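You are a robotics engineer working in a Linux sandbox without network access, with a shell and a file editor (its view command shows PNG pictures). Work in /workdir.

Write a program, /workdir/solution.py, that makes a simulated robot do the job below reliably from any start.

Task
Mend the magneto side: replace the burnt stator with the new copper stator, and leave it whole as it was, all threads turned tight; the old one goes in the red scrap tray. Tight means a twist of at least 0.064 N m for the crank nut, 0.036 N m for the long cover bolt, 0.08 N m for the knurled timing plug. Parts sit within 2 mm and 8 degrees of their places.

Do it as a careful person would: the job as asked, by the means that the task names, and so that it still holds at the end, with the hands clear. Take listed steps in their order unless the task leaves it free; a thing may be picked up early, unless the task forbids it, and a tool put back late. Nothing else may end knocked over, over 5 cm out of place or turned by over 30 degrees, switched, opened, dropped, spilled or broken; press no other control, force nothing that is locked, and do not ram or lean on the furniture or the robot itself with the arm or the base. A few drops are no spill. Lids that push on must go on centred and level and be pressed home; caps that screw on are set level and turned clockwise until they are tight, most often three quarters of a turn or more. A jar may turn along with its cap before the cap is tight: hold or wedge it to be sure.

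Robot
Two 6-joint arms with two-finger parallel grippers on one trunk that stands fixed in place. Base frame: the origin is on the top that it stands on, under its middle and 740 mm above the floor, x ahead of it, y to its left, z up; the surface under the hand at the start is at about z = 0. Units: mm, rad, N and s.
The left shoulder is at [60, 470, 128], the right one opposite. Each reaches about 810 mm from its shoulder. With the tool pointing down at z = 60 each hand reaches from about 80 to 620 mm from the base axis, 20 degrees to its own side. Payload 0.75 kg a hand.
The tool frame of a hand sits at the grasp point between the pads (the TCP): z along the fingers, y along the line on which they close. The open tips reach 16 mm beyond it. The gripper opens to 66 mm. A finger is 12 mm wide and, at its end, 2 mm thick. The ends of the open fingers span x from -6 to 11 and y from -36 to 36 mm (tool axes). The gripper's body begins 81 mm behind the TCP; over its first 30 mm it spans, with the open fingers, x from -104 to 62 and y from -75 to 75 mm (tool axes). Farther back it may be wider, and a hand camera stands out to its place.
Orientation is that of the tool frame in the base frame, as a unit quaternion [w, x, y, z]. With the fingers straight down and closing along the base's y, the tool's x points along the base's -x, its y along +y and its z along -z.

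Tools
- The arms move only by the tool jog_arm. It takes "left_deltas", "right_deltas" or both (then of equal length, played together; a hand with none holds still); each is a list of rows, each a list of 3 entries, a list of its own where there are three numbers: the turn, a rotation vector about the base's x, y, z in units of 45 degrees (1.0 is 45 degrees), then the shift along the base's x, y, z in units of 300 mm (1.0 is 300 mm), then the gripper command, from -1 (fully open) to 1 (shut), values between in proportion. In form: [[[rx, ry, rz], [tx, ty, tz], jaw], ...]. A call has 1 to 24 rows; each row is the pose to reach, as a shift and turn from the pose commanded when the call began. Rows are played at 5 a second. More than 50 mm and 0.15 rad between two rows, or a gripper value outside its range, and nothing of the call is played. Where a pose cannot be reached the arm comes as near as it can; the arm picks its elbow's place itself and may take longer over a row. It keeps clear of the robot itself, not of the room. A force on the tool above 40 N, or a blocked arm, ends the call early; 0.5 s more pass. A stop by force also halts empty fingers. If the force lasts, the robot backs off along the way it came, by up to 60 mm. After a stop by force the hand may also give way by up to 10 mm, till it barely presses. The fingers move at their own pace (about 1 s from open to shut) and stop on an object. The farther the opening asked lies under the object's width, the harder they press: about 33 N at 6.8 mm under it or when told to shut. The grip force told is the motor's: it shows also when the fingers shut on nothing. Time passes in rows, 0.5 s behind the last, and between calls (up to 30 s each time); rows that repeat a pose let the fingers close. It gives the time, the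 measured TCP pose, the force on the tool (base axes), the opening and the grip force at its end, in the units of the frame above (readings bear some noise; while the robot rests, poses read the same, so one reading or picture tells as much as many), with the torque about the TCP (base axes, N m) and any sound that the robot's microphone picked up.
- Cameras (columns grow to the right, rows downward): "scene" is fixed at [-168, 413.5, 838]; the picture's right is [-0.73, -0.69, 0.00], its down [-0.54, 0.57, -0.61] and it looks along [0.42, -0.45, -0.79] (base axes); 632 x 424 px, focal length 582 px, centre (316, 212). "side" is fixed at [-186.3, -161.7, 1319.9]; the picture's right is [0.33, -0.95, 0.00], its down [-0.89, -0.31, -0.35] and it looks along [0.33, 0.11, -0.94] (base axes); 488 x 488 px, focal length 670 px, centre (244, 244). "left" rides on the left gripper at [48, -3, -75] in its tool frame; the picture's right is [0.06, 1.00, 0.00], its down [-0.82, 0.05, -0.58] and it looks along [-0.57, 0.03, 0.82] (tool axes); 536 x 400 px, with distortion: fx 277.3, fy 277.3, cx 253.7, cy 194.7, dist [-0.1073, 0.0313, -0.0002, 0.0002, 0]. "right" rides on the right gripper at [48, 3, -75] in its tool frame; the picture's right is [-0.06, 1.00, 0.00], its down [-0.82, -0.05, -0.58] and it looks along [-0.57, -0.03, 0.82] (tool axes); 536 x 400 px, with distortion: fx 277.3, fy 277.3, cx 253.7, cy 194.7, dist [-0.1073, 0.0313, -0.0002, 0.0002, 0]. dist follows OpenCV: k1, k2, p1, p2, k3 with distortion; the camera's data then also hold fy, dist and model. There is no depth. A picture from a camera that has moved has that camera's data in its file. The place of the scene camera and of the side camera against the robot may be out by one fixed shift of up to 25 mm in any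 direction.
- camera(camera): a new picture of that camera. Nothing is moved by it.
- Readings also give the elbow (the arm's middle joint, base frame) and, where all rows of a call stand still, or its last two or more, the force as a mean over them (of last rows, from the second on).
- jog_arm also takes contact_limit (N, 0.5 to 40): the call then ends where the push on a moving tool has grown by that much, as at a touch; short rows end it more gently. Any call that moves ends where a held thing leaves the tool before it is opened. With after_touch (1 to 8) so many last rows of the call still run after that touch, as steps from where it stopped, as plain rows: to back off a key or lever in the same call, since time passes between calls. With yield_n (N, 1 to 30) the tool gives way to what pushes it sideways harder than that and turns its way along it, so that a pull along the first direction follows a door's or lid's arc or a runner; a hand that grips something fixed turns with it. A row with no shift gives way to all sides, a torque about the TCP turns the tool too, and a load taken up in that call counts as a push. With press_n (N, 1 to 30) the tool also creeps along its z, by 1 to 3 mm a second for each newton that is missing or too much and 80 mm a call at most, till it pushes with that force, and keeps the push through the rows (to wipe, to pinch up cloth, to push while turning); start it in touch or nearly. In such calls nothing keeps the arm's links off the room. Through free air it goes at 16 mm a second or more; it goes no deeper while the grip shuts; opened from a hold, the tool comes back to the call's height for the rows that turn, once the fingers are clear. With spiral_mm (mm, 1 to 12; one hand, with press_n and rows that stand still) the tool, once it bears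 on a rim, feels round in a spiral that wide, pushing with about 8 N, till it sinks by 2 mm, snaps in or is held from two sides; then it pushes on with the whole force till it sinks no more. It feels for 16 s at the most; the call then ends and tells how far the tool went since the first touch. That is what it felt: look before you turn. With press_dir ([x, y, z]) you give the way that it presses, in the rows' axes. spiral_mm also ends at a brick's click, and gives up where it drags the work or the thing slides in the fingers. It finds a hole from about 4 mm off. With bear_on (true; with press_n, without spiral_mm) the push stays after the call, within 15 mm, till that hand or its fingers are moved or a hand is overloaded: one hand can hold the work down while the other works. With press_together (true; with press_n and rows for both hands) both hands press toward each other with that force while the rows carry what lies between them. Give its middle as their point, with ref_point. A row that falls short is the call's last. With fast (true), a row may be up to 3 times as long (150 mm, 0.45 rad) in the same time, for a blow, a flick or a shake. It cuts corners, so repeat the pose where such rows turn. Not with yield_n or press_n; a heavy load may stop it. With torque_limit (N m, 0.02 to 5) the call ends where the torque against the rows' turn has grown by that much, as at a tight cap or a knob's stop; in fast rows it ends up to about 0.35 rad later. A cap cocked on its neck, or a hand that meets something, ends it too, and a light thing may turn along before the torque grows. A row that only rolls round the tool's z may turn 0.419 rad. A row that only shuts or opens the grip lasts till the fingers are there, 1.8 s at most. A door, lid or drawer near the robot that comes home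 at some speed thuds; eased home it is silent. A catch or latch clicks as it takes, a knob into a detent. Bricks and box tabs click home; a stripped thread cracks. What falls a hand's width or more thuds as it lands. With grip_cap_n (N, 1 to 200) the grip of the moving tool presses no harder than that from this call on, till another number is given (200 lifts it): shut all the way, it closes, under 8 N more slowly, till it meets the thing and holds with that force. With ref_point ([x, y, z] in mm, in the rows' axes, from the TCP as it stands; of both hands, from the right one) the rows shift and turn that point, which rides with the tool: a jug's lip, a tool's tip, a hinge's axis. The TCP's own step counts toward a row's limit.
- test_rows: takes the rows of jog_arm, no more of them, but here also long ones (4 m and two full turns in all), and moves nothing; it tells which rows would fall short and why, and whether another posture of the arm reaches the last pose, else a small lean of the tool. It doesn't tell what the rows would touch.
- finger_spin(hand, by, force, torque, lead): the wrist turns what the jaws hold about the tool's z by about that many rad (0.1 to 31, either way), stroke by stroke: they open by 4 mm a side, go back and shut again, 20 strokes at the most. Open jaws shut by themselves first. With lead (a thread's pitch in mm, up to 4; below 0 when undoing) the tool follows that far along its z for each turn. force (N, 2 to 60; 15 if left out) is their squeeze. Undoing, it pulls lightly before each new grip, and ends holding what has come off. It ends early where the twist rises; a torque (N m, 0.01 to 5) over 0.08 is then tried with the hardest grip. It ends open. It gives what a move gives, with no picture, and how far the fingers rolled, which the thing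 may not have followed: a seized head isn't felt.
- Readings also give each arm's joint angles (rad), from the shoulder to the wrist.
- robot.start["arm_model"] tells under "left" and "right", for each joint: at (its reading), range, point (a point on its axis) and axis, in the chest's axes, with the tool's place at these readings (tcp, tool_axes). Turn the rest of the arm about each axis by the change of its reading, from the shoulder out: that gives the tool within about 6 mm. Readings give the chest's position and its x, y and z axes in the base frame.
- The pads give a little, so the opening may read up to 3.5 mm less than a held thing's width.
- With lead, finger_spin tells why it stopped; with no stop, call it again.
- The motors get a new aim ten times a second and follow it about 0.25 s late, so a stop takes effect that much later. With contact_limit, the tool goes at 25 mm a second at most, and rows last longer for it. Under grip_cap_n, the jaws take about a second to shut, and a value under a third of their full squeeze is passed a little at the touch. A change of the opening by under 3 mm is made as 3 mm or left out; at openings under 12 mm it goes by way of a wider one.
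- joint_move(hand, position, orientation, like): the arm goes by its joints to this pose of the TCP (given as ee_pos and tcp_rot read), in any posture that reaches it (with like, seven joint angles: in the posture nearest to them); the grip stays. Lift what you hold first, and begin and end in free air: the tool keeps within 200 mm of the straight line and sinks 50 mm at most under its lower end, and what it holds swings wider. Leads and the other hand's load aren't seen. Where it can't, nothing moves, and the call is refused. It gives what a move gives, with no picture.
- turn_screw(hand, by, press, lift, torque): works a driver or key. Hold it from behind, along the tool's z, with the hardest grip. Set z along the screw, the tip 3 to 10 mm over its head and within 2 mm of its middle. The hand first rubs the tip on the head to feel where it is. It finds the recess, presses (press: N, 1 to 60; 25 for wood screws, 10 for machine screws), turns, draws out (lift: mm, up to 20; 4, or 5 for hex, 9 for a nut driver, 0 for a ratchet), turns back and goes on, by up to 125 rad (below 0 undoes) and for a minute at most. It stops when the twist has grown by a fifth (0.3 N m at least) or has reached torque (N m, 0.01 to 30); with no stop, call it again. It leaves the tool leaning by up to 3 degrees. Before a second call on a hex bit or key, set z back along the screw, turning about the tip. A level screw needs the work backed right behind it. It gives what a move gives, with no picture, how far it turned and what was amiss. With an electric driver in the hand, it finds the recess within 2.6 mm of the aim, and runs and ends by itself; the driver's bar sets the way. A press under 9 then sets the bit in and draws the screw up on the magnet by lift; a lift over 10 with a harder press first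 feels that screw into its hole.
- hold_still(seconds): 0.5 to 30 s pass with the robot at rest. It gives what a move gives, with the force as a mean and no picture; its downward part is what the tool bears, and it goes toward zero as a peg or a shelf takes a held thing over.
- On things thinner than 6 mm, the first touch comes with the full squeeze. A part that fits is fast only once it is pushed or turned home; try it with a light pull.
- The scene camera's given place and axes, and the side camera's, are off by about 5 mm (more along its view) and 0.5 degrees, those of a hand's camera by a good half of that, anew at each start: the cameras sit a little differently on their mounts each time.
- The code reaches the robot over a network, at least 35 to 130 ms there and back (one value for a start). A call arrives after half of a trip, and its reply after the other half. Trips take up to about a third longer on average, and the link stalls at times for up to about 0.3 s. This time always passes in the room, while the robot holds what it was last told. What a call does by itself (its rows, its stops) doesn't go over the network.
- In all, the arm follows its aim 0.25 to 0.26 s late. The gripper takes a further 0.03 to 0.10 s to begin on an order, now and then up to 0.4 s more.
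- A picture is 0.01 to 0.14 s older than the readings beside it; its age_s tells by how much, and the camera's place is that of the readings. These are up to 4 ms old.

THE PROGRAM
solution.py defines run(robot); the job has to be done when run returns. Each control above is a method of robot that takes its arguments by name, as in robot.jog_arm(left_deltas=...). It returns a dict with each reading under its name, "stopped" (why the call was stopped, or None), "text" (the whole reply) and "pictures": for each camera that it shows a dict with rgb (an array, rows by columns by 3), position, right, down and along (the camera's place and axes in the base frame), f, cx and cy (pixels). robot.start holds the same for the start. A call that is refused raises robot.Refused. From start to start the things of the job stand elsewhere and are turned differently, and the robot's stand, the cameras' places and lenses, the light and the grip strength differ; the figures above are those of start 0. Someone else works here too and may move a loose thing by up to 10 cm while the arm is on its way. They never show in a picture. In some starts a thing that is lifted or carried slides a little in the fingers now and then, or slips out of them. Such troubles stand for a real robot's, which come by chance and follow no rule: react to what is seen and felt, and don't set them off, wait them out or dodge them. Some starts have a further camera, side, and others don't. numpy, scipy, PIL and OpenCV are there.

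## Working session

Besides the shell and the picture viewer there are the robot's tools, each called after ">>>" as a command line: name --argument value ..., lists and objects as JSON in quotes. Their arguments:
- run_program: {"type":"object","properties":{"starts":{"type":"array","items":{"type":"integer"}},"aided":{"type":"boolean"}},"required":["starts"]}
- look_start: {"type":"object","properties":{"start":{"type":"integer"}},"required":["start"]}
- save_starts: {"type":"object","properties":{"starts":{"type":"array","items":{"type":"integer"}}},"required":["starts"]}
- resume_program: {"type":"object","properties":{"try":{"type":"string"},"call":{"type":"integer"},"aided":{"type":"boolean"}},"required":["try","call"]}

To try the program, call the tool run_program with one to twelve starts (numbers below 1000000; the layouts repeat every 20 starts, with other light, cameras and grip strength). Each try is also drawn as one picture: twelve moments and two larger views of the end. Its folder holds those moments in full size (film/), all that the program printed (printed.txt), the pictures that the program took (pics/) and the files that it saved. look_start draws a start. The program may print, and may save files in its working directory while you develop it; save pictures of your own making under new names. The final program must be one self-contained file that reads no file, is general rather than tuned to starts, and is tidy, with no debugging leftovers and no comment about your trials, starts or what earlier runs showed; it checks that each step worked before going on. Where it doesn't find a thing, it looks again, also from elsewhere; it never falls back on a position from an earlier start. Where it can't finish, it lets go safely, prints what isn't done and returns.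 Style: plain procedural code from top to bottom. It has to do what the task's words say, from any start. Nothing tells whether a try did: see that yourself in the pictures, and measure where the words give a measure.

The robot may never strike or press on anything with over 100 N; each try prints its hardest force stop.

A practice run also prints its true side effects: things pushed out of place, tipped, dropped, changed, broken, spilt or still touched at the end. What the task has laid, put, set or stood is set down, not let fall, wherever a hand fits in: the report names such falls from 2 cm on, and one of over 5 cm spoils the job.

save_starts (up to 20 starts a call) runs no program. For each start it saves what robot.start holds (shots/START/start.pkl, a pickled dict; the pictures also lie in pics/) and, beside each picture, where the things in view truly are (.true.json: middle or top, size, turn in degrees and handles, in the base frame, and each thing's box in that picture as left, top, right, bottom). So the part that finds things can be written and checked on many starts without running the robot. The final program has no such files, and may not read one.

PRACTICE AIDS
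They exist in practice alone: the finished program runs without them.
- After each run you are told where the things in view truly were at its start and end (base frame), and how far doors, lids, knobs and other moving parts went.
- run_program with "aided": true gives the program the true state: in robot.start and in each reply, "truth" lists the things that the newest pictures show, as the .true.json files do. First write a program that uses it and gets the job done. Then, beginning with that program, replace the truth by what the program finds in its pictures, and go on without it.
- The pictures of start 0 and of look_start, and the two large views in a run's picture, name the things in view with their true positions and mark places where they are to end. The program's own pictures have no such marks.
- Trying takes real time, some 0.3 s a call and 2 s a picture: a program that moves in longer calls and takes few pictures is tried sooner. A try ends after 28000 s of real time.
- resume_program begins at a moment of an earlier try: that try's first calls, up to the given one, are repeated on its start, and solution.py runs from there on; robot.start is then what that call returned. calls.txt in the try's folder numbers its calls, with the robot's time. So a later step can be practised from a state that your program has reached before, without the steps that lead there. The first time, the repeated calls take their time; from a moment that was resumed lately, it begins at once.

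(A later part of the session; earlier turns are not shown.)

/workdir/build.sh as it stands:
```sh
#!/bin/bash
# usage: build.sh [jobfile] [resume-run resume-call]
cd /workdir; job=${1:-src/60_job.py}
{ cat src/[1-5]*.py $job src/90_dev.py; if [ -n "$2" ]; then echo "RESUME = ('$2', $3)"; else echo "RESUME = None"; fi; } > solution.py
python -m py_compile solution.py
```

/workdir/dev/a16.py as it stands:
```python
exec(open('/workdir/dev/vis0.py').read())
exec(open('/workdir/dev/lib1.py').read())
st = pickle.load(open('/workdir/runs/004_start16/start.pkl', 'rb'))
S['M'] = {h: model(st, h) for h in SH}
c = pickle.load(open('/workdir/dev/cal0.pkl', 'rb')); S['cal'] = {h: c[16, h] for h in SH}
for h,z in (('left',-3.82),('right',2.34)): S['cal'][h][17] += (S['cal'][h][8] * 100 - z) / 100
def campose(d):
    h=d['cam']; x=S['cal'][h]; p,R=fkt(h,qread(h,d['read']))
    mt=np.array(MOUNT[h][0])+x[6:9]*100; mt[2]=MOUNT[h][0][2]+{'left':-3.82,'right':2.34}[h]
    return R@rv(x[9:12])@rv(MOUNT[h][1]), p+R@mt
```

```bash
cd /workdir; cat src/50_parts.py src/55_threads.py
```

```text
# ---------------------------------------------------------------- the parts

def grips(contact, pad, headings, leans=(0,)):
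    """Tool poses in a part's frame that put a point of the pads on a point of the part."""
    axes = [spin((degrees - 90) * DEG) @ DOWN @ turn([0, lean * DEG, 0]) for degrees in headings for lean in leans]
    return [Record(R=R, p=np.array(contact) - R @ pad) for R in axes]


def spokes(radii, z, headings):
    return np.array([polar(radius, degrees, z) for radius in radii for degrees in headings])


def make_part(name, seat, radius, top, load, outline, patches, all_grips, opening, widths, yaws=(0,)):
    """A part's frame has its origin under its middle, and is not turned when the part is mounted."""
    return Record(name=name, seat=seat * UP, radius=radius, top=top, load=load, outline=outline, patches=patches,
                  grips=all_grips, opening=opening, widths=widths, yaws=np.array(yaws) * DEG,
                  R=np.eye(3), t=seat * UP, mounted=True, grip=None)


def make_parts():
    any_way, sixths, poles = range(0, 360, 15), range(30, 360, 60), range(30, 360, 60)
    stator_grips = [grip for lug in (60, 180, 300)
                    for grip in grips(polar(2.7, lug, 9), (3, 0, 11.5), (lug, lug + 180), (-10, -5, 0, 5, 10))]
    iron = [(circle(8, 0, 6), BENCH, 1), (spokes((19, 37), 12, poles), BENCH, -2), (circle(48, 6, 12), BENCH, 1),
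            (spokes((34,), 6, (0, 120, 240)), BENCH, 1)]
    copper = [(spokes((27, 32), 13, (30, 150, 210, 270, 330)), COPPER, 6), (spokes((27, 32), 13, (90,)), COPPER, -1)]
    parts = Record(
        cover=make_part('cover', 60, 90, 79, 4, cover_outline,
                        [(circle(58, 55, 24), METAL, 1), (circle(82, 53, 24), METAL, -1)],
                        grips(74 * UP, (0, 0, 10), any_way), 46, (26, 31.5)),
        nut=make_part('nut', 97, 11, 11, 0, nut_outline,
                      [(circle(7.3, 11, 12), BENCH, -1), (circle(17, 6, 16), BENCH, 1)],
                      grips(7 * UP, (0, 0, 11.5), sixths), 32, (15, 19.5), (-20, 0, 20)),
        washer=make_part('washer', 94, 13, 3, 0, washer_outline,
                         [(circle(9, 2, 12), BENCH, -1), (circle(17, 1, 16), BENCH, 1)],
                         grips(1.5 * UP, (0, 0, 15), any_way), 36, (20.5, 25)),
        flywheel=make_part('flywheel', 56, 50, 38, 3, flywheel_outline,
                           [(circle(40, 25, 24), BRASS, 2), (circle(14, 30, 8), BRASS, -1), (circle(62, 20, 24), BRASS, -1)],
                           grips(33 * UP, (3, 0, 12), sixths), 44, (26.5, 31), range(0, 360, 10)),
        burnt=make_part('burnt stator', 58.5, 40, 15, 1, stator_outline, iron, stator_grips, 66, (53, 60), (0, 60)),
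        copper=make_part('copper stator', 58.5, 40, 15, 1, stator_outline, iron + copper, stator_grips, 66, (53, 60)))
    parts.copper.mounted = False
    return parts


RIB_POINTS = np.array([[[way * x, y * np.sqrt(59 ** 2 - x ** 2), 56.5] for y in np.linspace(-1, 1, 41)]
                       for way in (-1, 1) for x in np.r_[31:40:0.25, 45:54:0.25]])


def along_ribs(shot, R, t, within, step):
    """The cover's axes, turned by up to so many degrees until they run along the ribs on its top."""
    def sharpness(axes):
        a, b = (project(shot, (RIB_POINTS + [x, 0, 0]) @ axes.T + t) for x in (-0.25, 0.25))
        slope = sample(shot.channels[..., 0], b) - sample(shot.channels[..., 0], a)
        return (np.mean(np.clip(slope, -0.03, 0.03) * (sample(shot.clear, a) > 0.99), 1) ** 2).sum()

    return max((R @ spin(degrees * DEG) for degrees in np.arange(-within, within, step)), key=sharpness)


def fit_part(shot, part, R, t, spread, ranges=(6, 4, 3, 2, 2)):
    """The part's pose near a guess, or None if the picture does not bear it out."""
    found = fit(shot, part.outline, R, t, spread, ranges)
    if part.name == 'cover':
        found.R = along_ribs(shot, turn(np.cross(R[:, 2], found.R[:, 2])) @ R, found.t, 4, 0.1)
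    found.whole = found.count / len(part.outline((shot.t - t) @ R)[0])
    found.good = found.share > 0.68 and found.whole > 0.35
    return found


def spot_part(shot, part, near, radius):
    """The part lying level somewhere in a picture, or None."""
    spread = [5, 5, 1, 1e-3, 1e-3, 0.15]
    yaws = np.arange(0, 360, 6) * DEG if 'stator' in part.name else [heading(part.R[:, 0])]
    for guess in search(shot, part.patches, near, radius, 2 if part.radius < 45 else 3, yaws, 3):
        if guess.score < 0.25:
            break
        if part.name == 'cover':
            middle = fit(shot, cover_outline, guess.R, guess.t, spread).t
            guess.R, guess.t = along_ribs(shot, guess.R, middle, 90, 1), middle
        found = max((fit_part(shot, part, spin(yaw) @ guess.R, guess.t, spread) for yaw in part.yaws),
                    key=lambda found: found.count)
        note(' guess', part.name, round(guess.score, 2), found.t, round(heading(found.R[:, 0]) / DEG, 1), round(found.share, 2), round(found.whole, 2))
        if found.good and found.whole > 0.6:
            return found
    return None


def find(arm, part):
    """Find a loose part: first where it was, then from higher up and from places round about."""
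    jaws(arm, 66)
    distance = 270 if part.radius > 20 else 240
    views = [(part.t, distance, 0), (part.t, distance + 90, 1.5)]
    views += [(part.t + offset, distance + 30, 0) for offset in np.vstack([circle(95, 0, 5), circle(200, 0, 9)])]
    for target, distance, angle in views:
        shot = look_at(arm, target, distance, angle)
        found = shot and spot_part(shot, part, target, 200)
        if found:
            part.R, part.t = spin(heading(found.R[:, 0])), found.t * FLAT + part.t[2] * UP
            note('found', part.name, part.t, round(heading(part.R[:, 0]) / DEG, 1), true(part.name))
            return
    raise Stuck(f'the {part.name} was not found')


# ---------------------------------------------------------------- picking up and setting down

def tool_at(grip, R, t, height=0.0):
    """The tool pose that goes with this grip when the part has this pose, raised by a height."""
    return t + R @ grip.p + height * UP, R @ grip.R


def choose_grip(arm, part, places):
    """The grip that suits the wrist's range, the arm's reach and the surroundings best at all these places."""
    def cost(grip):
        total = 20 * (1 + grip.R[2, 2])
        for p, R in (tool_at(grip, *place) for place in places):
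            rolled = abs(roll_for(arm, p, R))
            total += 0.05 * rolled ** 2 + 20 * ramp(rolled, 2.6, 3.0) + ramp(stretch(arm, p + 50 * UP, R), 555, 605) * 6
            total += 2 * ramp(headroom(body_corners(p, R)).min(), 30, -10) + 10 * (not clears_pole(p, R))
        return total

    return min(part.grips, key=cost)


def shut_on(arm, part, grip):
    """Shut the fingers. Whether the opening then shows that they hold the part."""
    jaws(arm, 0, grip_cap_n=200)
    note('shut', part.name, arm.width, pose(arm)[0], true(part.name))
    if not part.widths[0] < arm.width < part.widths[1]:
        return False
    arm.held, arm.load, part.grip = part, part.load, grip
    return True


def release(arm, width):
    """Take the load off the arm and open the fingers. The part's place is kept for the next look."""
    part, arm.held, arm.load = arm.held, None, 0.0
    if part:
        p, R = pose(arm)
        axes = R @ part.grip.R.T
        part.R, part.t = spin(heading(axes[:, 0])), p - axes @ part.grip.p
        swing(arm, arm.q)
    jaws(arm, width)


def grip_mounted(arm, part, goal):
    """Grip a part in its place on the engine. A wrong opening tells whether the fingers were too high or low."""
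    grip = choose_grip(arm, part, [(part.R, part.t), goal])
    height = 0.0
    jaws(arm, 66)
    for attempt in range(5):
        if attempt % 2 == 0:
            travel(arm, *tool_at(grip, part.R, part.t, 45))
            sight_engine(arm)
        jaws(arm, part.opening)
        go(arm, *tool_at(grip, part.R, part.t, 15), within=1.0, height_within=2.0)
        go(arm, *tool_at(grip, part.R, part.t, height), height_within=0.6)
        if shut_on(arm, part, grip):
            return
        height += 0.9 if arm.width > part.widths[1] else -0.9
        jaws(arm, part.opening)
    rise(arm, 40)
    part.mounted = False


def grip_loose(arm, part, goal):
    """Find a loose part and grip it, looking again on the way down in case it has been moved."""
    find(arm, part)
    grip = choose_grip(arm, part, [(part.R, part.t), goal])
    travel(arm, *tool_at(grip, part.R, part.t, 50))
    for height in (50, 15):
        found = fit_part(shoot(arm), part, part.R, part.t, [3, 3, 0.5, 1e-3, 1e-3, 0.05], (8, 5, 3, 2, 2))
        note(' again', found.t - part.t, round(heading(found.R[:, 0]) / DEG, 1), round(found.share, 2), round(found.whole, 2))
        if not found.good:
            return
        part.R, part.t = spin(heading(found.R[:, 0])), found.t * FLAT + part.t[2] * UP
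        if height > 15:
            jaws(arm, part.opening)
            go(arm, *tool_at(grip, part.R, part.t, 15), within=1.0, height_within=2.0)
    go(arm, *tool_at(grip, part.R, part.t), height_within=0.6)
    if not shut_on(arm, part, grip):
        part.t = part.t - 0.5 * UP * (arm.width < part.widths[0])
        jaws(arm, part.opening)
        rise(arm, 40)


def check_hold(arm, supported):
    """Measure in a picture how the part sits in the fingers. Gives how far its rim has moved since the last time."""
    part, (p, R), shot = arm.held, pose(arm), shoot(arm)
    shot.R, shot.t = R.T @ shot.R, (shot.t - p) @ R
    axes, middle = part.grip.R.T, -part.grip.p @ part.grip.R
    tilt = 1e-3 if supported or part.radius < 20 else 0.04
    spread = [2, 1.5, 0.2 if supported else 1.5, tilt / 4, tilt, 1e-3 if part.name in ('cover', 'washer') else 0.04]
    found = fit_part(shot, part, axes, middle, spread, (8, 6, 4, 3, 2, 2))
    change = np.linalg.norm(found.t - middle) + part.radius * np.linalg.norm(turn_vector(found.R @ axes.T))
    note(' hold', part.name, found.t - middle, turn_vector(found.R @ axes.T) / DEG, round(found.share, 2), round(found.whole, 2), true(part.name))
    if found.share < 0.55:
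        return np.inf
    part.grip = Record(R=found.R.T, p=-found.t @ found.R)
    return change


def lift_off(arm):
    """Draw the held part straight up until it is clear of the crank."""
    part, (p, R) = arm.held, pose(arm)
    clear = 116 + part.grip.p[2] + 10 * (part.name == 'cover')
    for z in (p[2] + 12, p[2] + 30, clear, clear):
        if pose(arm)[0][2] < clear - 3:
            glide(arm, p * FLAT + min(z, clear) * UP, R, 12)
    note('lifted', part.name, pose(arm)[0], true(part.name))
    if pose(arm)[0][2] < clear - 8:
        raise Stuck(f'the {part.name} does not come off')
    part.mounted = False


def set_down(arm, place):
    part = arm.held
    travel(arm, *tool_at(part.grip, np.eye(3), place, 14))
    height = lower(arm, *tool_at(part.grip, np.eye(3), place), 14)
    note('down', part.name, round(height, 1), true(part.name))
    if height > 7:
        rise(arm, 20)
        raise Stuck(f'the {part.name} meets something where it is to be set down')
    release(arm, part.opening)
    rise(arm, 30)


def handle(arm, part, goal, deliver):
    """Pick a part up and deliver it. If it is missed or slips out, look for it and begin again."""
    for _ in range(7):
        try:
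            if not arm.held and part.mounted:
                grip_mounted(arm, part, goal)
            elif not arm.held:
                grip_loose(arm, part, goal)
                if arm.held:
                    check_hold(arm, True)
            if arm.held:
                if span(part.t) < 20:
                    lift_off(arm)
                return deliver()
        except Lost as trouble:
            note('LOST', trouble, pose(arm)[0], true(part.name))
            release(arm, 66)
            if not part.mounted:
                part.t = part.t * FLAT
            rise(arm, 20)
    raise Stuck(f'the {part.name} could not be moved')


def put_aside(arm, part):
    handle(arm, part, (np.eye(3), part.spot), lambda: set_down(arm, part.spot))


def thread_on(arm, part, guided, rest, axes=np.eye(3)):
    """Lower the held part over the crank, from the height at which it is guided to that at which it rests."""
    travel(arm, *tool_at(part.grip, axes, part.seat, 118 + 10 * (part.name == 'cover') - part.seat[2]))
    for offset in [np.zeros(3)] * 2 + list(circle(1.2, 0, 4)):
        if check_hold(arm, False) > 6:
            set_down(arm, part.spot)
            raise Lost(f'the {part.name} has slid in the fingers')
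        go(arm, *tool_at(part.grip, axes, part.seat + offset, guided + 8), within=1.0, height_within=2.0)
        go(arm, *tool_at(part.grip, axes, part.seat + offset, guided), within=0.5, height_within=1.5)
        note(' over', part.name, pose(arm)[0], true(part.name))
        height = lower(arm, *tool_at(part.grip, axes, part.seat + offset, rest), 1 if part.name == 'washer' else 10)
        note(' rests', part.name, round(height, 1), pose(arm)[0], true(part.name))
        if height < 3:
            return
        glide(arm, *tool_at(part.grip, axes, part.seat, guided + 8), 12)
    raise Stuck(f'the {part.name} does not go into its place')
# ---------------------------------------------------------------- threads

# For each kind: the TCP's height when it is tight, the pitch and the length of the thread, the opening
# to come with, the widths that the fingers may then show, their squeeze in N and the twist to reach in N m.
BOLT = Record(name='cover bolt', z=135, pitch=1.0, length=6.5, opening=20, widths=(8, 12), squeeze=22, twist=0.12)
NUT = Record(name='crank nut', z=115.5, pitch=1.25, length=7.2, opening=32, widths=(15, 19.5), squeeze=30, twist=0.15)
PLUG = Record(name='timing plug', z=144, pitch=0.0, length=0.0, opening=44, widths=(26, 31.5), squeeze=200, twist=0.16)
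WRIST_STIFFNESS = 10.0


def stroke_ends(arm, p):
    """The angles of the last joint at the clockwise and anticlockwise end of a stroke that clears the pole."""
    ends = []
    for way in (-arm.side, arm.side):
        angles = way * np.linspace(0, ROLL_END, 28)
        ends.append(angles[np.cumprod([clears_pole(p, upright(arm, p, angle)) for angle in angles]).sum() - 1])
    return ends


def come_over(arm, p):
    """Come above a head with open fingers and check the calibration there."""
    jaws(arm, 66)
    travel(arm, p + 45 * UP, leaning(arm, p + 45 * UP, upright(arm, p)))
    sight_engine(arm)


def take_head(arm, kind, p, angle):
    """Roll back to the start of a stroke and shut the fingers on a head."""
    for attempt in range(3):
        jaws(arm, kind.opening)
        roll(arm, angle)
        R = upright(arm, p, angle)
        if pose(arm)[0][2] > p[2] + 20:
            go(arm, p + 14 * UP, R, within=1.5, height_within=2.5)
            glide(arm, p, R)
        settle(arm, p, R, 1.0, 1.3)
        jaws(arm, 0, grip_cap_n=kind.squeeze)
        if kind.widths[0] < arm.width < kind.widths[1]:
            return
        note('MISS', kind.name, arm.width, pose(arm)[0], p)
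        p = p + (1.5 if arm.width > kind.widths[1] else -1.5) * UP
        jaws(arm, kind.opening)
        rise(arm, 40)
        roll(arm, 0)
        come_over(arm, p)
    raise Stuck(f'the fingers do not find the {kind.name}')


def leave_head(arm, kind):
    jaws(arm, kind.opening)
    rise(arm, 35)
    roll(arm, 0)


def unscrew(arm, kind, middle):
    """Undo a thread stroke by stroke until a light pull shows that it is free. Ends holding the head."""
    low = middle + kind.z * UP
    tight_end, loose_end = stroke_ends(arm, low)
    come_over(arm, low)
    undone = 0.0
    while undone < 2 * kind.length:
        take_head(arm, kind, low + min(undone, kind.length) * UP, tight_end)
        roll(arm, loose_end)
        undone += kind.pitch * abs(arm.q[5] - tight_end) / (2 * np.pi)
        if undone > kind.length + 0.5 * kind.pitch:
            z = pose(arm)[0][2]
            rise(arm, 8)
            note('pull', kind.name, round(undone, 1), round(pose(arm)[0][2] - z, 1), arm.width, true(kind.name))
            if pose(arm)[0][2] > z + 4.5 and kind.widths[0] < arm.width:
                return
            swing(arm, arm.q)
    raise Stuck(f'the {kind.name} does not come free')


def wring(arm, kind):
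    """Turn on in small steps until the wrist's lag shows the wanted twist. Whether it got there."""
    for _ in range(8):
        roll(arm, arm.aim[5] - arm.side * 0.01)
        twist = arm.side * (arm.q[5] - arm.aim[5]) * WRIST_STIFFNESS
        note(' twist', round(twist, 2), DEV.last[arm.name + '_moment'][2], arm.width)
        if twist > kind.twist:
            roll(arm, arm.q[5])
            return True
    return False


def tighten(arm, kind, middle, holding=False):
    """Do a thread up stroke by stroke until it has run in and takes the wanted twist."""
    low = middle + kind.z * UP
    tight_end, loose_end = stroke_ends(arm, low)
    if not holding:
        come_over(arm, low)
    left = kind.length
    for stroke in range(18):
        if stroke or not holding:
            take_head(arm, kind, low + max(left, 0) * UP, loose_end)
        begun = arm.q[5]
        stopped = not kind.length or roll(arm, tight_end, torque_limit=0.08)['stopped']
        left -= kind.pitch * abs(arm.q[5] - begun) / (2 * np.pi)
        if stopped and wring(arm, kind):
            note('tight', kind.name, 'left', round(left, 1), true(kind.name))
            leave_head(arm, kind)
            if left > 2:
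                raise Stuck(f'the {kind.name} jams before it has run in')
            return
    raise Stuck(f'the {kind.name} does not get tight')
```

```bash
cd /workdir; cat src/60_job.py src/90_dev.py; cat /tmp/w/t8.py; cat dev/models.py dev/off.py
```

```text
# ---------------------------------------------------------------- the job

TRAY_BAND, TRAY_SURROUND = (np.vstack([side(*(polar(half * np.sqrt(2), degrees + more, z) for more in (0, 90)), 5)[:, :3]
                                       for degrees in range(45, 360, 90)]) for half, z in ((50, 8), (72, 20)))
TRAY_PATCHES = [(TRAY_BAND, RED, 1), (TRAY_BAND, BENCH, -1), (TRAY_SURROUND, RED, -1), (TRAY_SURROUND, BENCH, 1)]


def nearest_arm(place):
    return min(world.arms, key=lambda arm: reach(arm, place))


def spot_tray(shot, near, radius):
    return search(shot, TRAY_PATCHES, near, radius, 4, np.arange(0, 90, 5) * DEG)[0]


def survey(robot):
    """Calibrate the arms, map the bench, find the tray and the new stator and choose places for the parts."""
    begin(robot)
    find_engine(robot.start)
    for arm in world.arms:
        overlook(arm, 0)
    shots, parts = [], world.parts
    for arm in world.arms:
        shots += calibrate(arm)
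        for degrees in (70, 35, -30, 0):
            overlook(arm, degrees)
            shots.append(shoot(arm, True))
        arm.parked = True
    map_bench(shots)
    tray = max((spot_tray(shot, np.zeros(3), 500) for shot in shots[::-1]), key=lambda guess: guess.score)
    yaws = np.arange(0, 360, 10) * DEG
    copper = max((search(shot, parts.copper.patches, shot.t * FLAT, 280, 4, yaws)[0] for shot in shots),
                 key=lambda guess: guess.score)
    note('tray', tray.t, tray.score, 'copper', copper.t, copper.score, true('tray'), true('copper'))
    if tray.score < 0.4 or copper.score < 0.25:
        raise Stuck('the scrap tray or the copper stator was not found')
    world.tray, parts.copper.t, parts.copper.spot = tray.t, copper.t, copper.t
    world.room = np.minimum(world.room, np.minimum(around(copper.t) - 45, around(tray.t) - 75))
    choose_spots(nearest_arm(np.zeros(3)), [parts.cover, parts.flywheel, parts.nut, parts.washer])


def undo_bolts():
    for bolt in sorted(BOLTS, key=lambda bolt: nearest_arm(bolt).side * nearest_arm(np.zeros(3)).side):
        arm = nearest_arm(bolt)
        unscrew(arm, BOLT, bolt)
        rise(arm, -7)
        leave_head(arm, BOLT)


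def take_off_cover():
    put_aside(nearest_arm(np.zeros(3)), world.parts.cover)
    world.outline = open_engine_outline


def take_off_nut():
    arm, nut = nearest_arm(np.zeros(3)), world.parts.nut
    unscrew(arm, NUT, np.zeros(3))
    R = pose(arm)[1]
    shut_on(arm, nut, min(nut.grips, key=lambda grip: abs(roll_for(arm, nut.spot, grip.R))))
    nut.mounted = False
    put_aside(arm, nut)


def scrap_burnt_stator():
    arm, stator = nearest_arm(world.tray), world.parts.burnt

    def deliver():
        for height in (60, 32):
            travel(arm, *tool_at(stator.grip, np.eye(3), world.tray, height))
            tray = spot_tray(shoot(arm), world.tray, 130)
            note('tray', tray.t, tray.score, true('tray'))
            if tray.score > 0.2:
                world.tray = tray.t
        set_down(arm, world.tray + 4 * UP)

    handle(arm, stator, (np.eye(3), world.tray), deliver)


def fit_copper_stator():
    stator = world.parts.copper
    arm = nearest_arm(stator.t)

    def deliver():
        thread_on(arm, stator, 19, 1)
        q = arm.q
        for newtons in (8, 12, 15, 18, 21, 24):
            reply = press(arm, q, newtons)
            note(' press', newtons, pose(arm)[0], reply[arm.name + '_force'], true('copper'))
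            if 'snap' in reply['text']:
                release(arm, stator.opening)
                rise(arm, 45)
                return
        raise Stuck('the copper stator does not snap home')

    grip = choose_grip(arm, stator, [(np.eye(3), stator.seat)])
    travel(arm, *tool_at(grip, np.eye(3), stator.seat, 55))
    sight_engine(arm)
    handle(arm, stator, (np.eye(3), stator.seat), deliver)


def refit(part, guided, rest):
    arm = nearest_arm(np.zeros(3))

    def deliver():
        thread_on(arm, part, guided, rest)
        release(arm, part.opening)
        rise(arm, 45)
        note('fitted', part.name, true(part.name))

    handle(arm, part, (np.eye(3), part.seat), deliver)


def refit_nut():
    arm, nut = nearest_arm(np.zeros(3)), world.parts.nut

    def deliver():
        axes = upright(arm, np.zeros(3), stroke_ends(arm, np.zeros(3))[1]) @ nut.grip.R.T
        thread_on(arm, nut, 16, NUT.length, spin(heading(axes[:, 0])))
        arm.held = None

    handle(arm, nut, (np.eye(3), nut.seat), deliver)
    tighten(arm, NUT, np.zeros(3), True)


def refit_cover():
    refit(world.parts.cover, 17, 0)
    world.outline = closed_engine_outline


def tighten_bolts():
    for bolt in sorted(BOLTS, key=lambda bolt: nearest_arm(bolt).side * nearest_arm(np.zeros(3)).side):
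        tighten(nearest_arm(bolt), BOLT, bolt)


def run(robot):
    world.parts = parts = make_parts()
    steps = [('survey the bench', lambda: survey(robot)),
             ('undo the cover bolts', undo_bolts),
             ('take off the cover', take_off_cover),
             ('take off the crank nut', take_off_nut),
             ('take off the washer', lambda: put_aside(nearest_arm(np.zeros(3)), parts.washer)),
             ('take off the flywheel', lambda: put_aside(nearest_arm(np.zeros(3)), parts.flywheel)),
             ('put the burnt stator in the scrap tray', scrap_burnt_stator),
             ('fit the copper stator', fit_copper_stator),
             ('refit the flywheel', lambda: refit(parts.flywheel, 33, 0)),
             ('refit the washer', lambda: refit(parts.washer, 18, 13)),
             ('refit and tighten the crank nut', refit_nut),
             ('refit the cover', refit_cover),
             ('tighten the cover bolts', tighten_bolts),
             ('tighten the timing plug', lambda: tighten(nearest_arm(np.zeros(3)), PLUG, np.zeros(3)))]
    for number, (name, step) in enumerate(steps):
        note('==', name)
        try:
            step()
        except (Stuck, Lost, robot.Refused) as trouble:
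            note('STUCK', trouble)
            print(f'Stopped because {trouble}. Not done:', '; '.join(name for name, _ in steps[number:]))
            return
    for arm in world.arms:
        park(arm)
    print('The stator is replaced and the engine is whole again.')

# ==== development only
import pickle, sys, os, traceback, zlib
np.set_printoptions(precision=2, suppress=True, linewidth=200)
DEV = Record(calls=0, truth=None, clock=0, out=None, last=None)
def note(*a):
    print('[%d %.0f]' % (DEV.calls, DEV.clock), *[round(float(x), 2) if isinstance(x, (float, np.floating)) else x for x in a], file=DEV.out, flush=True)
def dev_load(folder):
    out = []
    with open(folder + '/rec.pkl', 'rb') as f:
        while True:
            try: out.append(pickle.load(f))
            except EOFError: return out
class DevEnd(BaseException): pass
class DevRobot:
    def __init__(self, robot, resume=None):
        self.robot = robot; self.old = dev_load('/workdir/runs/' + resume[0])[:resume[1] + 1] if resume else []
        self.Refused = robot.Refused if robot else type('Refused', (Exception,), {})
        self.f = open('rec.pkl', 'wb') if robot else None
        self.start = self.old[0][2] if resume else robot.start
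        DEV.calls = 0; DEV.truth = self.start.get('truth'); DEV.crank = ([np.array(t['centre']) * FLAT for t in DEV.truth or [] if 'plug' in t['name']] + [None])[0]
        if robot: pickle.dump(('start', {}, self.start), self.f)
    def __getattr__(self, name):
        def f(**k):
            DEV.calls += 1
            if DEV.calls < len(self.old):
                n, k, r = self.old[DEV.calls]
                if n != name: raise RuntimeError('replay differs at %d: %s for %s' % (DEV.calls, name, n))
            elif self.robot is None: raise DevEnd()
            else:
                try: r = getattr(self.robot, name)(**k)
                except self.Refused as e: r = {'refused': str(e)}
            if self.f: pickle.dump((name, k, r), self.f); self.f.flush()
            if 'refused' in r: note('REFUSED', name, r['refused']); raise self.Refused(r['refused'])
            DEV.truth = r.get('truth', DEV.truth); DEV.clock = r.get('clock', DEV.clock); DEV.last = r
            if r.get('stopped') and 'torque' not in r['stopped']: note('STOP', r['stopped'][:110])
            for l in r['text'].split('\n'):
                if 'heard' in l: note(l)
            return r
        return f
def true(name):
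    if DEV.crank is None: return ''
    return ' '.join('T%s y%d t%d' % (np.round(np.array(t['centre']) - DEV.crank).astype(int).tolist(), wrap(t['yaw'] + 90, 360), t['tilt']) for t in DEV.truth or [] if name.split()[-1] in t['name'] and name.split()[0] in t['name'] and 'centre' in t and not (name == 'cover' and 'bolt' in t['name']))
real_run = run
def run(robot):
    DEV.out = open('log.txt', 'w')
    try: real_run(DevRobot(robot, RESUME))
    except Exception: traceback.print_exc(file=DEV.out); print('CRASH', traceback.format_exc()[-300:])
exec(open('/workdir/dev/models.py').read())
ims=[]
for r in ('033_start1','033_start5','033_start12'):
    shots=run_shots(r); t0=time.time(); parts=make_parts()
    map_bench(shots)
    tray = max((spot_tray(shot, np.zeros(3), 500) for shot in shots[::-1]), key=lambda guess: guess.score)
    yaws = np.arange(0, 360, 10) * DEG
    copper = max((search(shot, parts.copper.patches, shot.t * FLAT, 280, 4, yaws)[0] for shot in shots), key=lambda guess: guess.score)
    note('tray', tray.t, tray.score, 'copper', copper.t, heading(copper.R[:,0])/DEG, copper.score, true('tray'), true('copper'))
    world.room = np.minimum(world.room, np.minimum(around(copper.t) - 45, around(tray.t) - 75))
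    P=[parts.cover, parts.flywheel, parts.nut, parts.washer]
    for arm in world.arms[::-1]:
        im=np.dstack([(world.room<1)*200,(world.headroom<1)*200,np.clip(world.headroom,0,135)]).astype(np.uint8)
        try: choose_spots(arm,P)
        except Stuck as e: print(e); continue
        for p in P:
            cv2.circle(im,tuple((p.spot[1::-1]/5+150).astype(int).tolist()),p.radius//5,(255,255,255),1)
            pts=np.array([np.zeros(3)]+detour(arm,np.zeros(3),p.spot)+[p.spot]); cv2.polylines(im,[np.int32(pts[:,1::-1]/5+150)],False,(0,255,255),1)
        ims.append(cv2.resize(im[60:260][::-1,::-1],None,fx=1.75,fy=1.75))
    print(time.time()-t0)
tile(ims,2)
exec(open('/workdir/dev/off.py').read()); load_src('/tmp/job.py')
from scipy.optimize import least_squares
OLD={}; exec(open('/workdir/dev/a16.py').read(),OLD)
world.tints={}
def old(name):
    r,t=name.split('/'); d=pickle.load(open(f'/workdir/runs/{r}_start16/{t}.pkl','rb')); R,c=OLD['campose'](d); h=d['cam']
    s=make_shot(d,h,R,c-[245,60,0],False); s.width=d['read'][h+'_grip_width']; s.tool=OLD['fkt'](h,OLD['qread'](h,d['read'])); s.tool=(s.tool[0]-[245,60,0],s.tool[1]); mask_fingers(s,*s.tool,7); s.truth=d['truth']; s.name=name
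    return s
def tru(s,name):
    t=[t for t in s.truth if name in t['name'] and 'centre' in t][0]; return np.array(t['centre'])-[245,60,0], t['yaw']
def refine(shots, poses, make, x0, sig, spread, ranges=(5,4,3,2,2,2)):
    """poses: list of (R,t). make(x)->outline. optimise x and poses"""
    x=np.array(x0,float); x0=x.copy(); P0=list(poses); poses=list(poses); sig=np.array(sig,float)*np.ones(len(x))
    for within in ranges:
        H=np.diag(1/sig**2); g=(x-x0)/sig**2; rms=[]
        for k,s in enumerate(shots):
            f=fit(s,make(x),*P0[k],spread,(within,)) if poses[k] is P0[k] else fit(s,make(x),*poses[k],spread,(within,))
            R,t=poses[k]=f.R,f.t; eye=(s.t-t)@R
            P,N,T,C=make(x)(eye); e,a,seen,found=find_edges(s,P@R.T+t,N@R.T,T@R.T,C,within)
            px=project(s,P@R.T+t); m=((px-e)*a).sum(1); w=found/(1+(m/(within/3.5))**2)/(within/3)**2
            J=np.zeros((len(P),len(x)+6))
            for i in range(len(x)):
                for eps in (1e-4,-1e-4):
                    y=x.copy(); y[i]+=eps; Q=make(y)(eye)[0]
                    if len(Q)==len(P): J[:,i]=((project(s,Q@R.T+t)-px)*a).sum(1)/eps; break
            sl=np.array([((project(s,P@R.T+t+.01*ax)-px)*a).sum(1)/.01 for ax in np.eye(3)]).T; J[:,-6:]=np.hstack([sl,np.cross(P@R.T,sl)])
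            A=J.T@(J*w[:,None]); b=J.T@(w*m); n=len(x); A[n:,n:]+=np.diag(1/np.array(spread)**2); b[n:]+=np.r_[t-P0[k][1],turn_vector(R@P0[k][0].T)]/np.array(spread)**2
            K=A[:n,n:]@np.linalg.inv(A[n:,n:]); H+=A[:n,:n]-K@A[n:,:n]; g+=b[:n]-K@b[n:]; rms.append(f.share)
        x-=np.linalg.solve(H,g)
    print('x',np.round(x,2).tolist(),'\n sd',np.sqrt(np.diag(np.linalg.inv(H))),'\n share',np.array(rms))
    for s,(R,t),(R0,t0) in zip(shots,poses,P0): print('  ',s.name,t-t0,turn_vector(R@R0.T)/DEG)
    return x,poses
def crop(im,s,t,r,k=2,size=400):
    c=project(s,t)*k; rad=int(r*s.focal[0]/np.linalg.norm(s.t-t)*k*1.25); im=np.pad(im,((rad,rad),(rad,rad),(0,0))); c=c.astype(int)+rad
    return cv2.resize(im[c[1]-rad:c[1]+rad,c[0]-rad:c[0]+rad],(size,size),interpolation=cv2.INTER_AREA)
def anchor(s,R,t):
    s.R,s.t=R.T@s.R,(s.t-t)@R
def onengine(n,o=open_engine_outline):
    s=old(n); f=fit(s,o,np.eye(3),np.zeros(3),[1.5]*3+[.008]*3); anchor(s,f.R,f.t); return s
def show(shots,poses,o,z,r,out='/tmp/m.png',cols=5,size=320):
    tile([crop(draw(s,o,*p,3),s,p[1]+z*UP,r,3,size) for s,p in zip(shots,poses)],cols,out)
I3=np.eye(3)
def run_shots(name):
    global shoot
    SH=[]; _s=shoot
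    def sh(arm,learn=False):
        s=_s(arm,learn); s.name=f'{name}/{DEV.calls}'; s.truth=DEV.truth; s.arm=arm; SH.append(s); return s
    shoot=sh; o=DEV.out; DEV.out=open('/dev/null','w'); replay(name); DEV.out=o; shoot=_s
    for s in SH: s.R,s.t=lens_pose(s.arm,s.q,s.arm.calibration)
    return SH
import os; os.environ['OMP_NUM_THREADS']='1'; os.environ['OPENBLAS_NUM_THREADS']='1'
import glob, sys, pickle, json, time
def load_src(job=None):
    for f in sorted(glob.glob('/workdir/src/[1-5]*.py')) + [job or '/workdir/src/60_job.py', '/workdir/src/90_dev.py']:
        exec(compile(open(f).read(), f, 'exec'), globals())
    DEV.out = sys.stdout
def replay(name, upto=10**6):
    try: real_run(DevRobot(None, (name, upto)))
    except DevEnd: pass
def draw(shot, outline, R, t, k=2, im=None):
    if im is None:
        im = np.clip(shot.channels @ np.linalg.inv(CHANNELS.T) * 255, 0, 255).astype(np.uint8)[:, :, ::-1]
        im = (im * (0.7 + 0.3 * shot.clear[..., None])).astype(np.uint8); im = cv2.resize(im, None, fx=k, fy=k, interpolation=cv2.INTER_CUBIC)
    P, N, T, C = outline((shot.t - t) @ R); e, a, seen, found = find_edges(shot, P @ R.T + t, N @ R.T, T @ R.T, C, 2); uv = project(shot, P @ R.T + t)
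    good = found & (np.linalg.norm(e - uv, axis=1) < 1)
    for p, s, g in zip(uv, seen, good):
        if s: cv2.circle(im, tuple(np.round((p + .5) * k - .5).astype(int).tolist()), 1, (255, 0, 255) if g else (0, 0, 255), -1 if g else 1)
    return im
def tile(ims, cols, out='/tmp/m.png'):
    H = max(i.shape[0] for i in ims); W = max(i.shape[1] for i in ims)
    ims = [np.pad(i, ((0, H - i.shape[0]), (0, W - i.shape[1]), (0, 0))) for i in ims]
    while len(ims) % cols: ims.append(np.zeros_like(ims[0]))
    cv2.imwrite(out, np.vstack([np.hstack(ims[i:i + cols]) for i in range(0, len(ims), cols)]))
```

```bash
cd /workdir; sed -i '1a exec(open("/workdir/src/60_job.py").read().split("def survey")[0])' /tmp/w/t8.py; timeout 500 python /tmp/w/t8.py 2>&1 | tail -50
```

```text
[87 101] tray [ 72. 248.   0.] 0.98 copper [-144.44 -276.81    0.  ] -90.0 0.53 T[70, 246, 11] y8 t0 T[-144, -278, 8] y-88 t0
[87 101] spot cover [ 170. -485.    0.] 26.0
[87 101] spot flywheel [ -30. -330.    0.] 19.94
[87 101] spot nut [-140. -170.    0.] 11.0
[87 101] spot washer [-230. -210.    0.] 12.95
[87 101] spot cover [-175.  160.    0.] 25.0
[87 101] spot flywheel [235. 265.   0.] 26.18
[87 101] spot nut [125. 390.   0.] 25.0
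[87 101] spot washer [ 50. 400.   0.] 25.0
3.003723621368408
Traceback (most recent call last):
  File "/tmp/w/t8.py", line 5, in <module>
    shots=run_shots(r); t0=time.time(); parts=make_parts()
  File "<string>", line 48, in run_shots
  File "<string>", line 8, in replay
  File "/tmp/job.py", line 8, in run
    p = b + 185 * UP; R = upright(arm, p); swing(arm, readings_for(arm, p + 30 * UP, leaning(arm, p + 30 * UP, R))); go(arm, p, R); sight_engine(arm)
                                                                                                                     ~~^^^^^^^^^^^
  File "/workdir/src/20_arm.py", line 242, in go
    settle(arm, p, R, **tolerances)
    ~~~~~~^^^^^^^^^^^^^^^^^^^^^^^^^
  File "/workdir/src/20_arm.py", line 235, in settle
    if send(arm, [goal - sag + bias + lead] * 2 + [goal - sag + bias + 0.4 * lead] * 2)['stopped']:
       ~~~~^^^^^^^^^^^^^^^^^^^^^^^^^^^^^^^^^^^^^^^^^^^^^^^^^^^^^^^^^^^^^^^^^^^^^^^^^^^^
  File "/workdir/src/20_arm.py", line 187, in send
    reply = jog(arm, steps, part[-1], **options)
  File "/workdir/src/20_arm.py", line 162, in jog
    reply = call('jog_arm', **{arm.name + '_deltas': rows}, **options)
  File "/workdir/src/20_arm.py", line 124, in call
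    reply = getattr(world.robot, control)(**arguments)
  File "/workdir/src/90_dev.py", line 28, in f
    if n != name: raise RuntimeError('replay differs at %d: %s for %s' % (DEV.calls, name, n))
                  ^^^^^^^^^^^^^^^^^^^^^^^^^^^^^^^^^^^^^^^^^^^^^^^^^^^^^^^^^^^^^^^^^^^^^^^^^^^^
RuntimeError: replay differs at 35: jog_arm for camera
```

```bash
cd /workdir; ./build.sh
```

```text
(no output)
```

>>> run_program --starts '[16,2,3]' --aided true

```text
start 16: the program ran to its end; ended at 1032 s after 616 calls; force stops 0; side effects: none; picture: runs/034_start16/film.png
truly, at the start (base frame, mm): small sprocket middle [270.0, -72.0, 69.0], turned -90.0 degrees; domed magneto cover middle [244.0, 69.0, 94.0], turned -90.0 degrees; neutral switch middle [200.0, -65.0, 64.0], turned -90.0 degrees; copper stator middle [61.0, -233.0, 8.0], turned 158.0 degrees; sprocket collar middle [270.0, -72.0, 81.0], turned -90.0 degrees; long cover bolt middle [316.0, 22.0, 88.0], turned -90.0 degrees; long cover bolt middle [242.0, 140.0, 88.0], turned -90.0 degrees; long cover bolt middle [177.0, 18.0, 88.0], turned -90.0 degrees; knurled timing plug middle [245.0, 60.0, 130.0], turned -90.0 degrees; mag scrap top [210.0, 274.0, 4.0], turned -95.0 degrees; red scrap tray middle [210.0, 274.0, 11.0], turned -95.0 degrees; leaflet middle [513.0, -98.0, 133.0], turned -88.0 degrees
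truly, at the end (base frame, mm): small flywheel middle [245.0, 60.0, 75.0], turned -90.0 degrees; small sprocket middle [270.0, -72.0, 69.0], turned -90.0 degrees; hollow dowel middle [309.0, 110.0, 60.0], turned -90.0 degrees; domed magneto cover middle [421.0, 258.0, 34.0], turned -90.0 degrees; neutral switch middle [200.0, -65.0, 64.0], turned -90.0 degrees; copper stator middle [245.0, 60.0, 66.0], turned -90.0 degrees; pick-up coil middle [303.0, 60.0, 64.0], turned -90.0 degrees; sprocket collar middle [270.0, -72.0, 81.0], turned -90.0 degrees; crank nut middle [353.0, 438.0, 6.0], turned 90.0 degrees; long cover bolt middle [492.0, 212.0, 37.0], turned 105.0 degrees; long cover bolt middle [419.0, 329.0, 37.0], turned 152.0 degrees; long cover bolt middle [354.0, 207.0, 37.0], turned 75.0 degrees; knurled timing plug middle [422.0, 249.0, 70.0], turned -90.0 degrees; burnt stator middle [214.0, 270.0, 12.0], turned -90.0 degrees; mag scrap top [210.0, 274.0, 4.0], turned -95.0 degrees; leaflet middle [513.0, -98.0, 133.0], turned -88.0 degrees
Stopped because the washer was not found. Not done: refit the washer; refit and tighten the crank nut; refit the cover; tighten the cover bolts; tighten the timing plug

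start 2: the program ran to its end; ended at 1518 s after 1012 calls; force stops 14, the hardest at 54 N; side effects: none; picture: runs/034_start2/film.png
truly, at the start (base frame, mm): small sprocket middle [220.0, -122.0, 69.0], turned -90.0 degrees; domed magneto cover middle [194.0, 19.0, 94.0], turned -90.0 degrees; neutral switch middle [150.0, -115.0, 64.0], turned -90.0 degrees; copper stator middle [107.0, -226.0, 8.0], turned 70.0 degrees; sprocket collar middle [220.0, -122.0, 81.0], turned -90.0 degrees; long cover bolt middle [266.0, -28.0, 88.0], turned -90.0 degrees; long cover bolt middle [192.0, 90.0, 88.0], turned -90.0 degrees; long cover bolt middle [127.0, -32.0, 88.0], turned -90.0 degrees; knurled timing plug middle [195.0, 10.0, 130.0], turned -90.0 degrees; mag scrap top [226.0, 229.0, 4.0], turned -86.0 degrees; leaflet middle [446.0, -118.0, 133.0], turned -87.0 degrees; red scrap tray middle [226.0, 229.0, 11.0], turned -86.0 degrees
truly, at the end (base frame, mm): small flywheel middle [195.0, 10.0, 75.0], turned -91.0 degrees; thick washer middle [405.0, 444.0, 2.0], turned -82.0 degrees; small sprocket middle [220.0, -122.0, 69.0], turned -90.0 degrees; hollow dowel middle [259.0, 60.0, 60.0], turned -89.0 degrees; domed magneto cover middle [450.0, 261.0, 34.0], turned -90.0 degrees; neutral switch middle [150.0, -115.0, 64.0], turned -90.0 degrees; copper stator middle [195.0, 10.0, 66.0], turned -90.0 degrees; pick-up coil middle [253.0, 10.0, 64.0], turned -90.0 degrees; sprocket collar middle [220.0, -122.0, 81.0], turned -90.0 degrees; crank nut middle [336.0, 409.0, 6.0], turned 90.0 degrees; long cover bolt middle [522.0, 215.0, 37.0], turned 97.0 degrees; long cover bolt middle [448.0, 332.0, 37.0], turned 81.0 degrees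; long cover bolt middle [384.0, 209.0, 37.0], turned -126.0 degrees; knurled timing plug middle [451.0, 253.0, 70.0], turned -89.0 degrees; burnt stator middle [217.0, 220.0, 12.0], turned -92.0 degrees; mag scrap top [226.0, 228.0, 4.0], turned -86.0 degrees
Stopped because the washer could not be moved. Not done: refit the washer; refit and tighten the crank nut; refit the cover; tighten the cover bolts; tighten the timing plug

start 3: the program ran to its end; ended at 871 s after 531 calls; force stops 0; side effects: none; picture: runs/034_start3/film.png
truly, at the start (base frame, mm): small sprocket middle [270.0, -172.0, 69.0], turned -90.0 degrees; domed magneto cover middle [244.0, -31.0, 94.0], turned -90.0 degrees; neutral switch middle [200.0, -165.0, 64.0], turned -90.0 degrees; copper stator middle [112.0, -219.0, 8.0], turned -3.0 degrees; sprocket collar middle [270.0, -172.0, 81.0], turned -90.0 degrees; long cover bolt middle [316.0, -77.0, 88.0], turned -90.0 degrees; long cover bolt middle [242.0, 40.0, 88.0], turned -90.0 degrees; long cover bolt middle [177.0, -82.0, 88.0], turned -90.0 degrees; knurled timing plug middle [245.0, -40.0, 130.0], turned -90.0 degrees; mag scrap top [278.0, 171.0, 4.0], turned -60.0 degrees; red scrap tray middle [278.0, 171.0, 11.0], turned -60.0 degrees; leaflet middle [545.0, -41.0, 133.0], turned -84.0 degrees
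truly, at the end (base frame, mm): small flywheel middle [245.0, -40.0, 75.0], turned -91.0 degrees; thick washer middle [443.0, -575.0, 2.0], turned -82.0 degrees; small sprocket middle [270.0, -172.0, 69.0], turned -90.0 degrees; hollow dowel middle [309.0, 10.0, 60.0], turned -88.0 degrees; hollow dowel middle [175.0, 0.0, 60.0], turned -90.0 degrees; domed magneto cover middle [448.0, -371.0, 34.0], turned -90.0 degrees; oil seal middle [245.0, -40.0, 55.0], turned -90.0 degrees; oil seal middle [270.0, -172.0, 55.0], turned -90.0 degrees; neutral switch middle [200.0, -165.0, 64.0], turned -90.0 degrees; copper stator middle [245.0, -40.0, 66.0], turned -90.0 degrees; pick-up coil middle [303.0, -40.0, 64.0], turned -90.0 degrees; sprocket collar middle [270.0, -172.0, 81.0], turned -90.0 degrees; crank nut middle [13.0, -152.0, 6.0], turned 121.0 degrees; long cover bolt middle [519.0, -417.0, 37.0], turned 92.0 degrees; long cover bolt middle [445.0, -300.0, 37.0], turned 86.0 degrees; long cover bolt middle [381.0, -423.0, 37.0], turned 109.0 degrees
Stopped because the washer was not found. Not done: refit the washer; refit and tighten the crank nut; refit the cover; tighten the cover bolts; tighten the timing plug
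```

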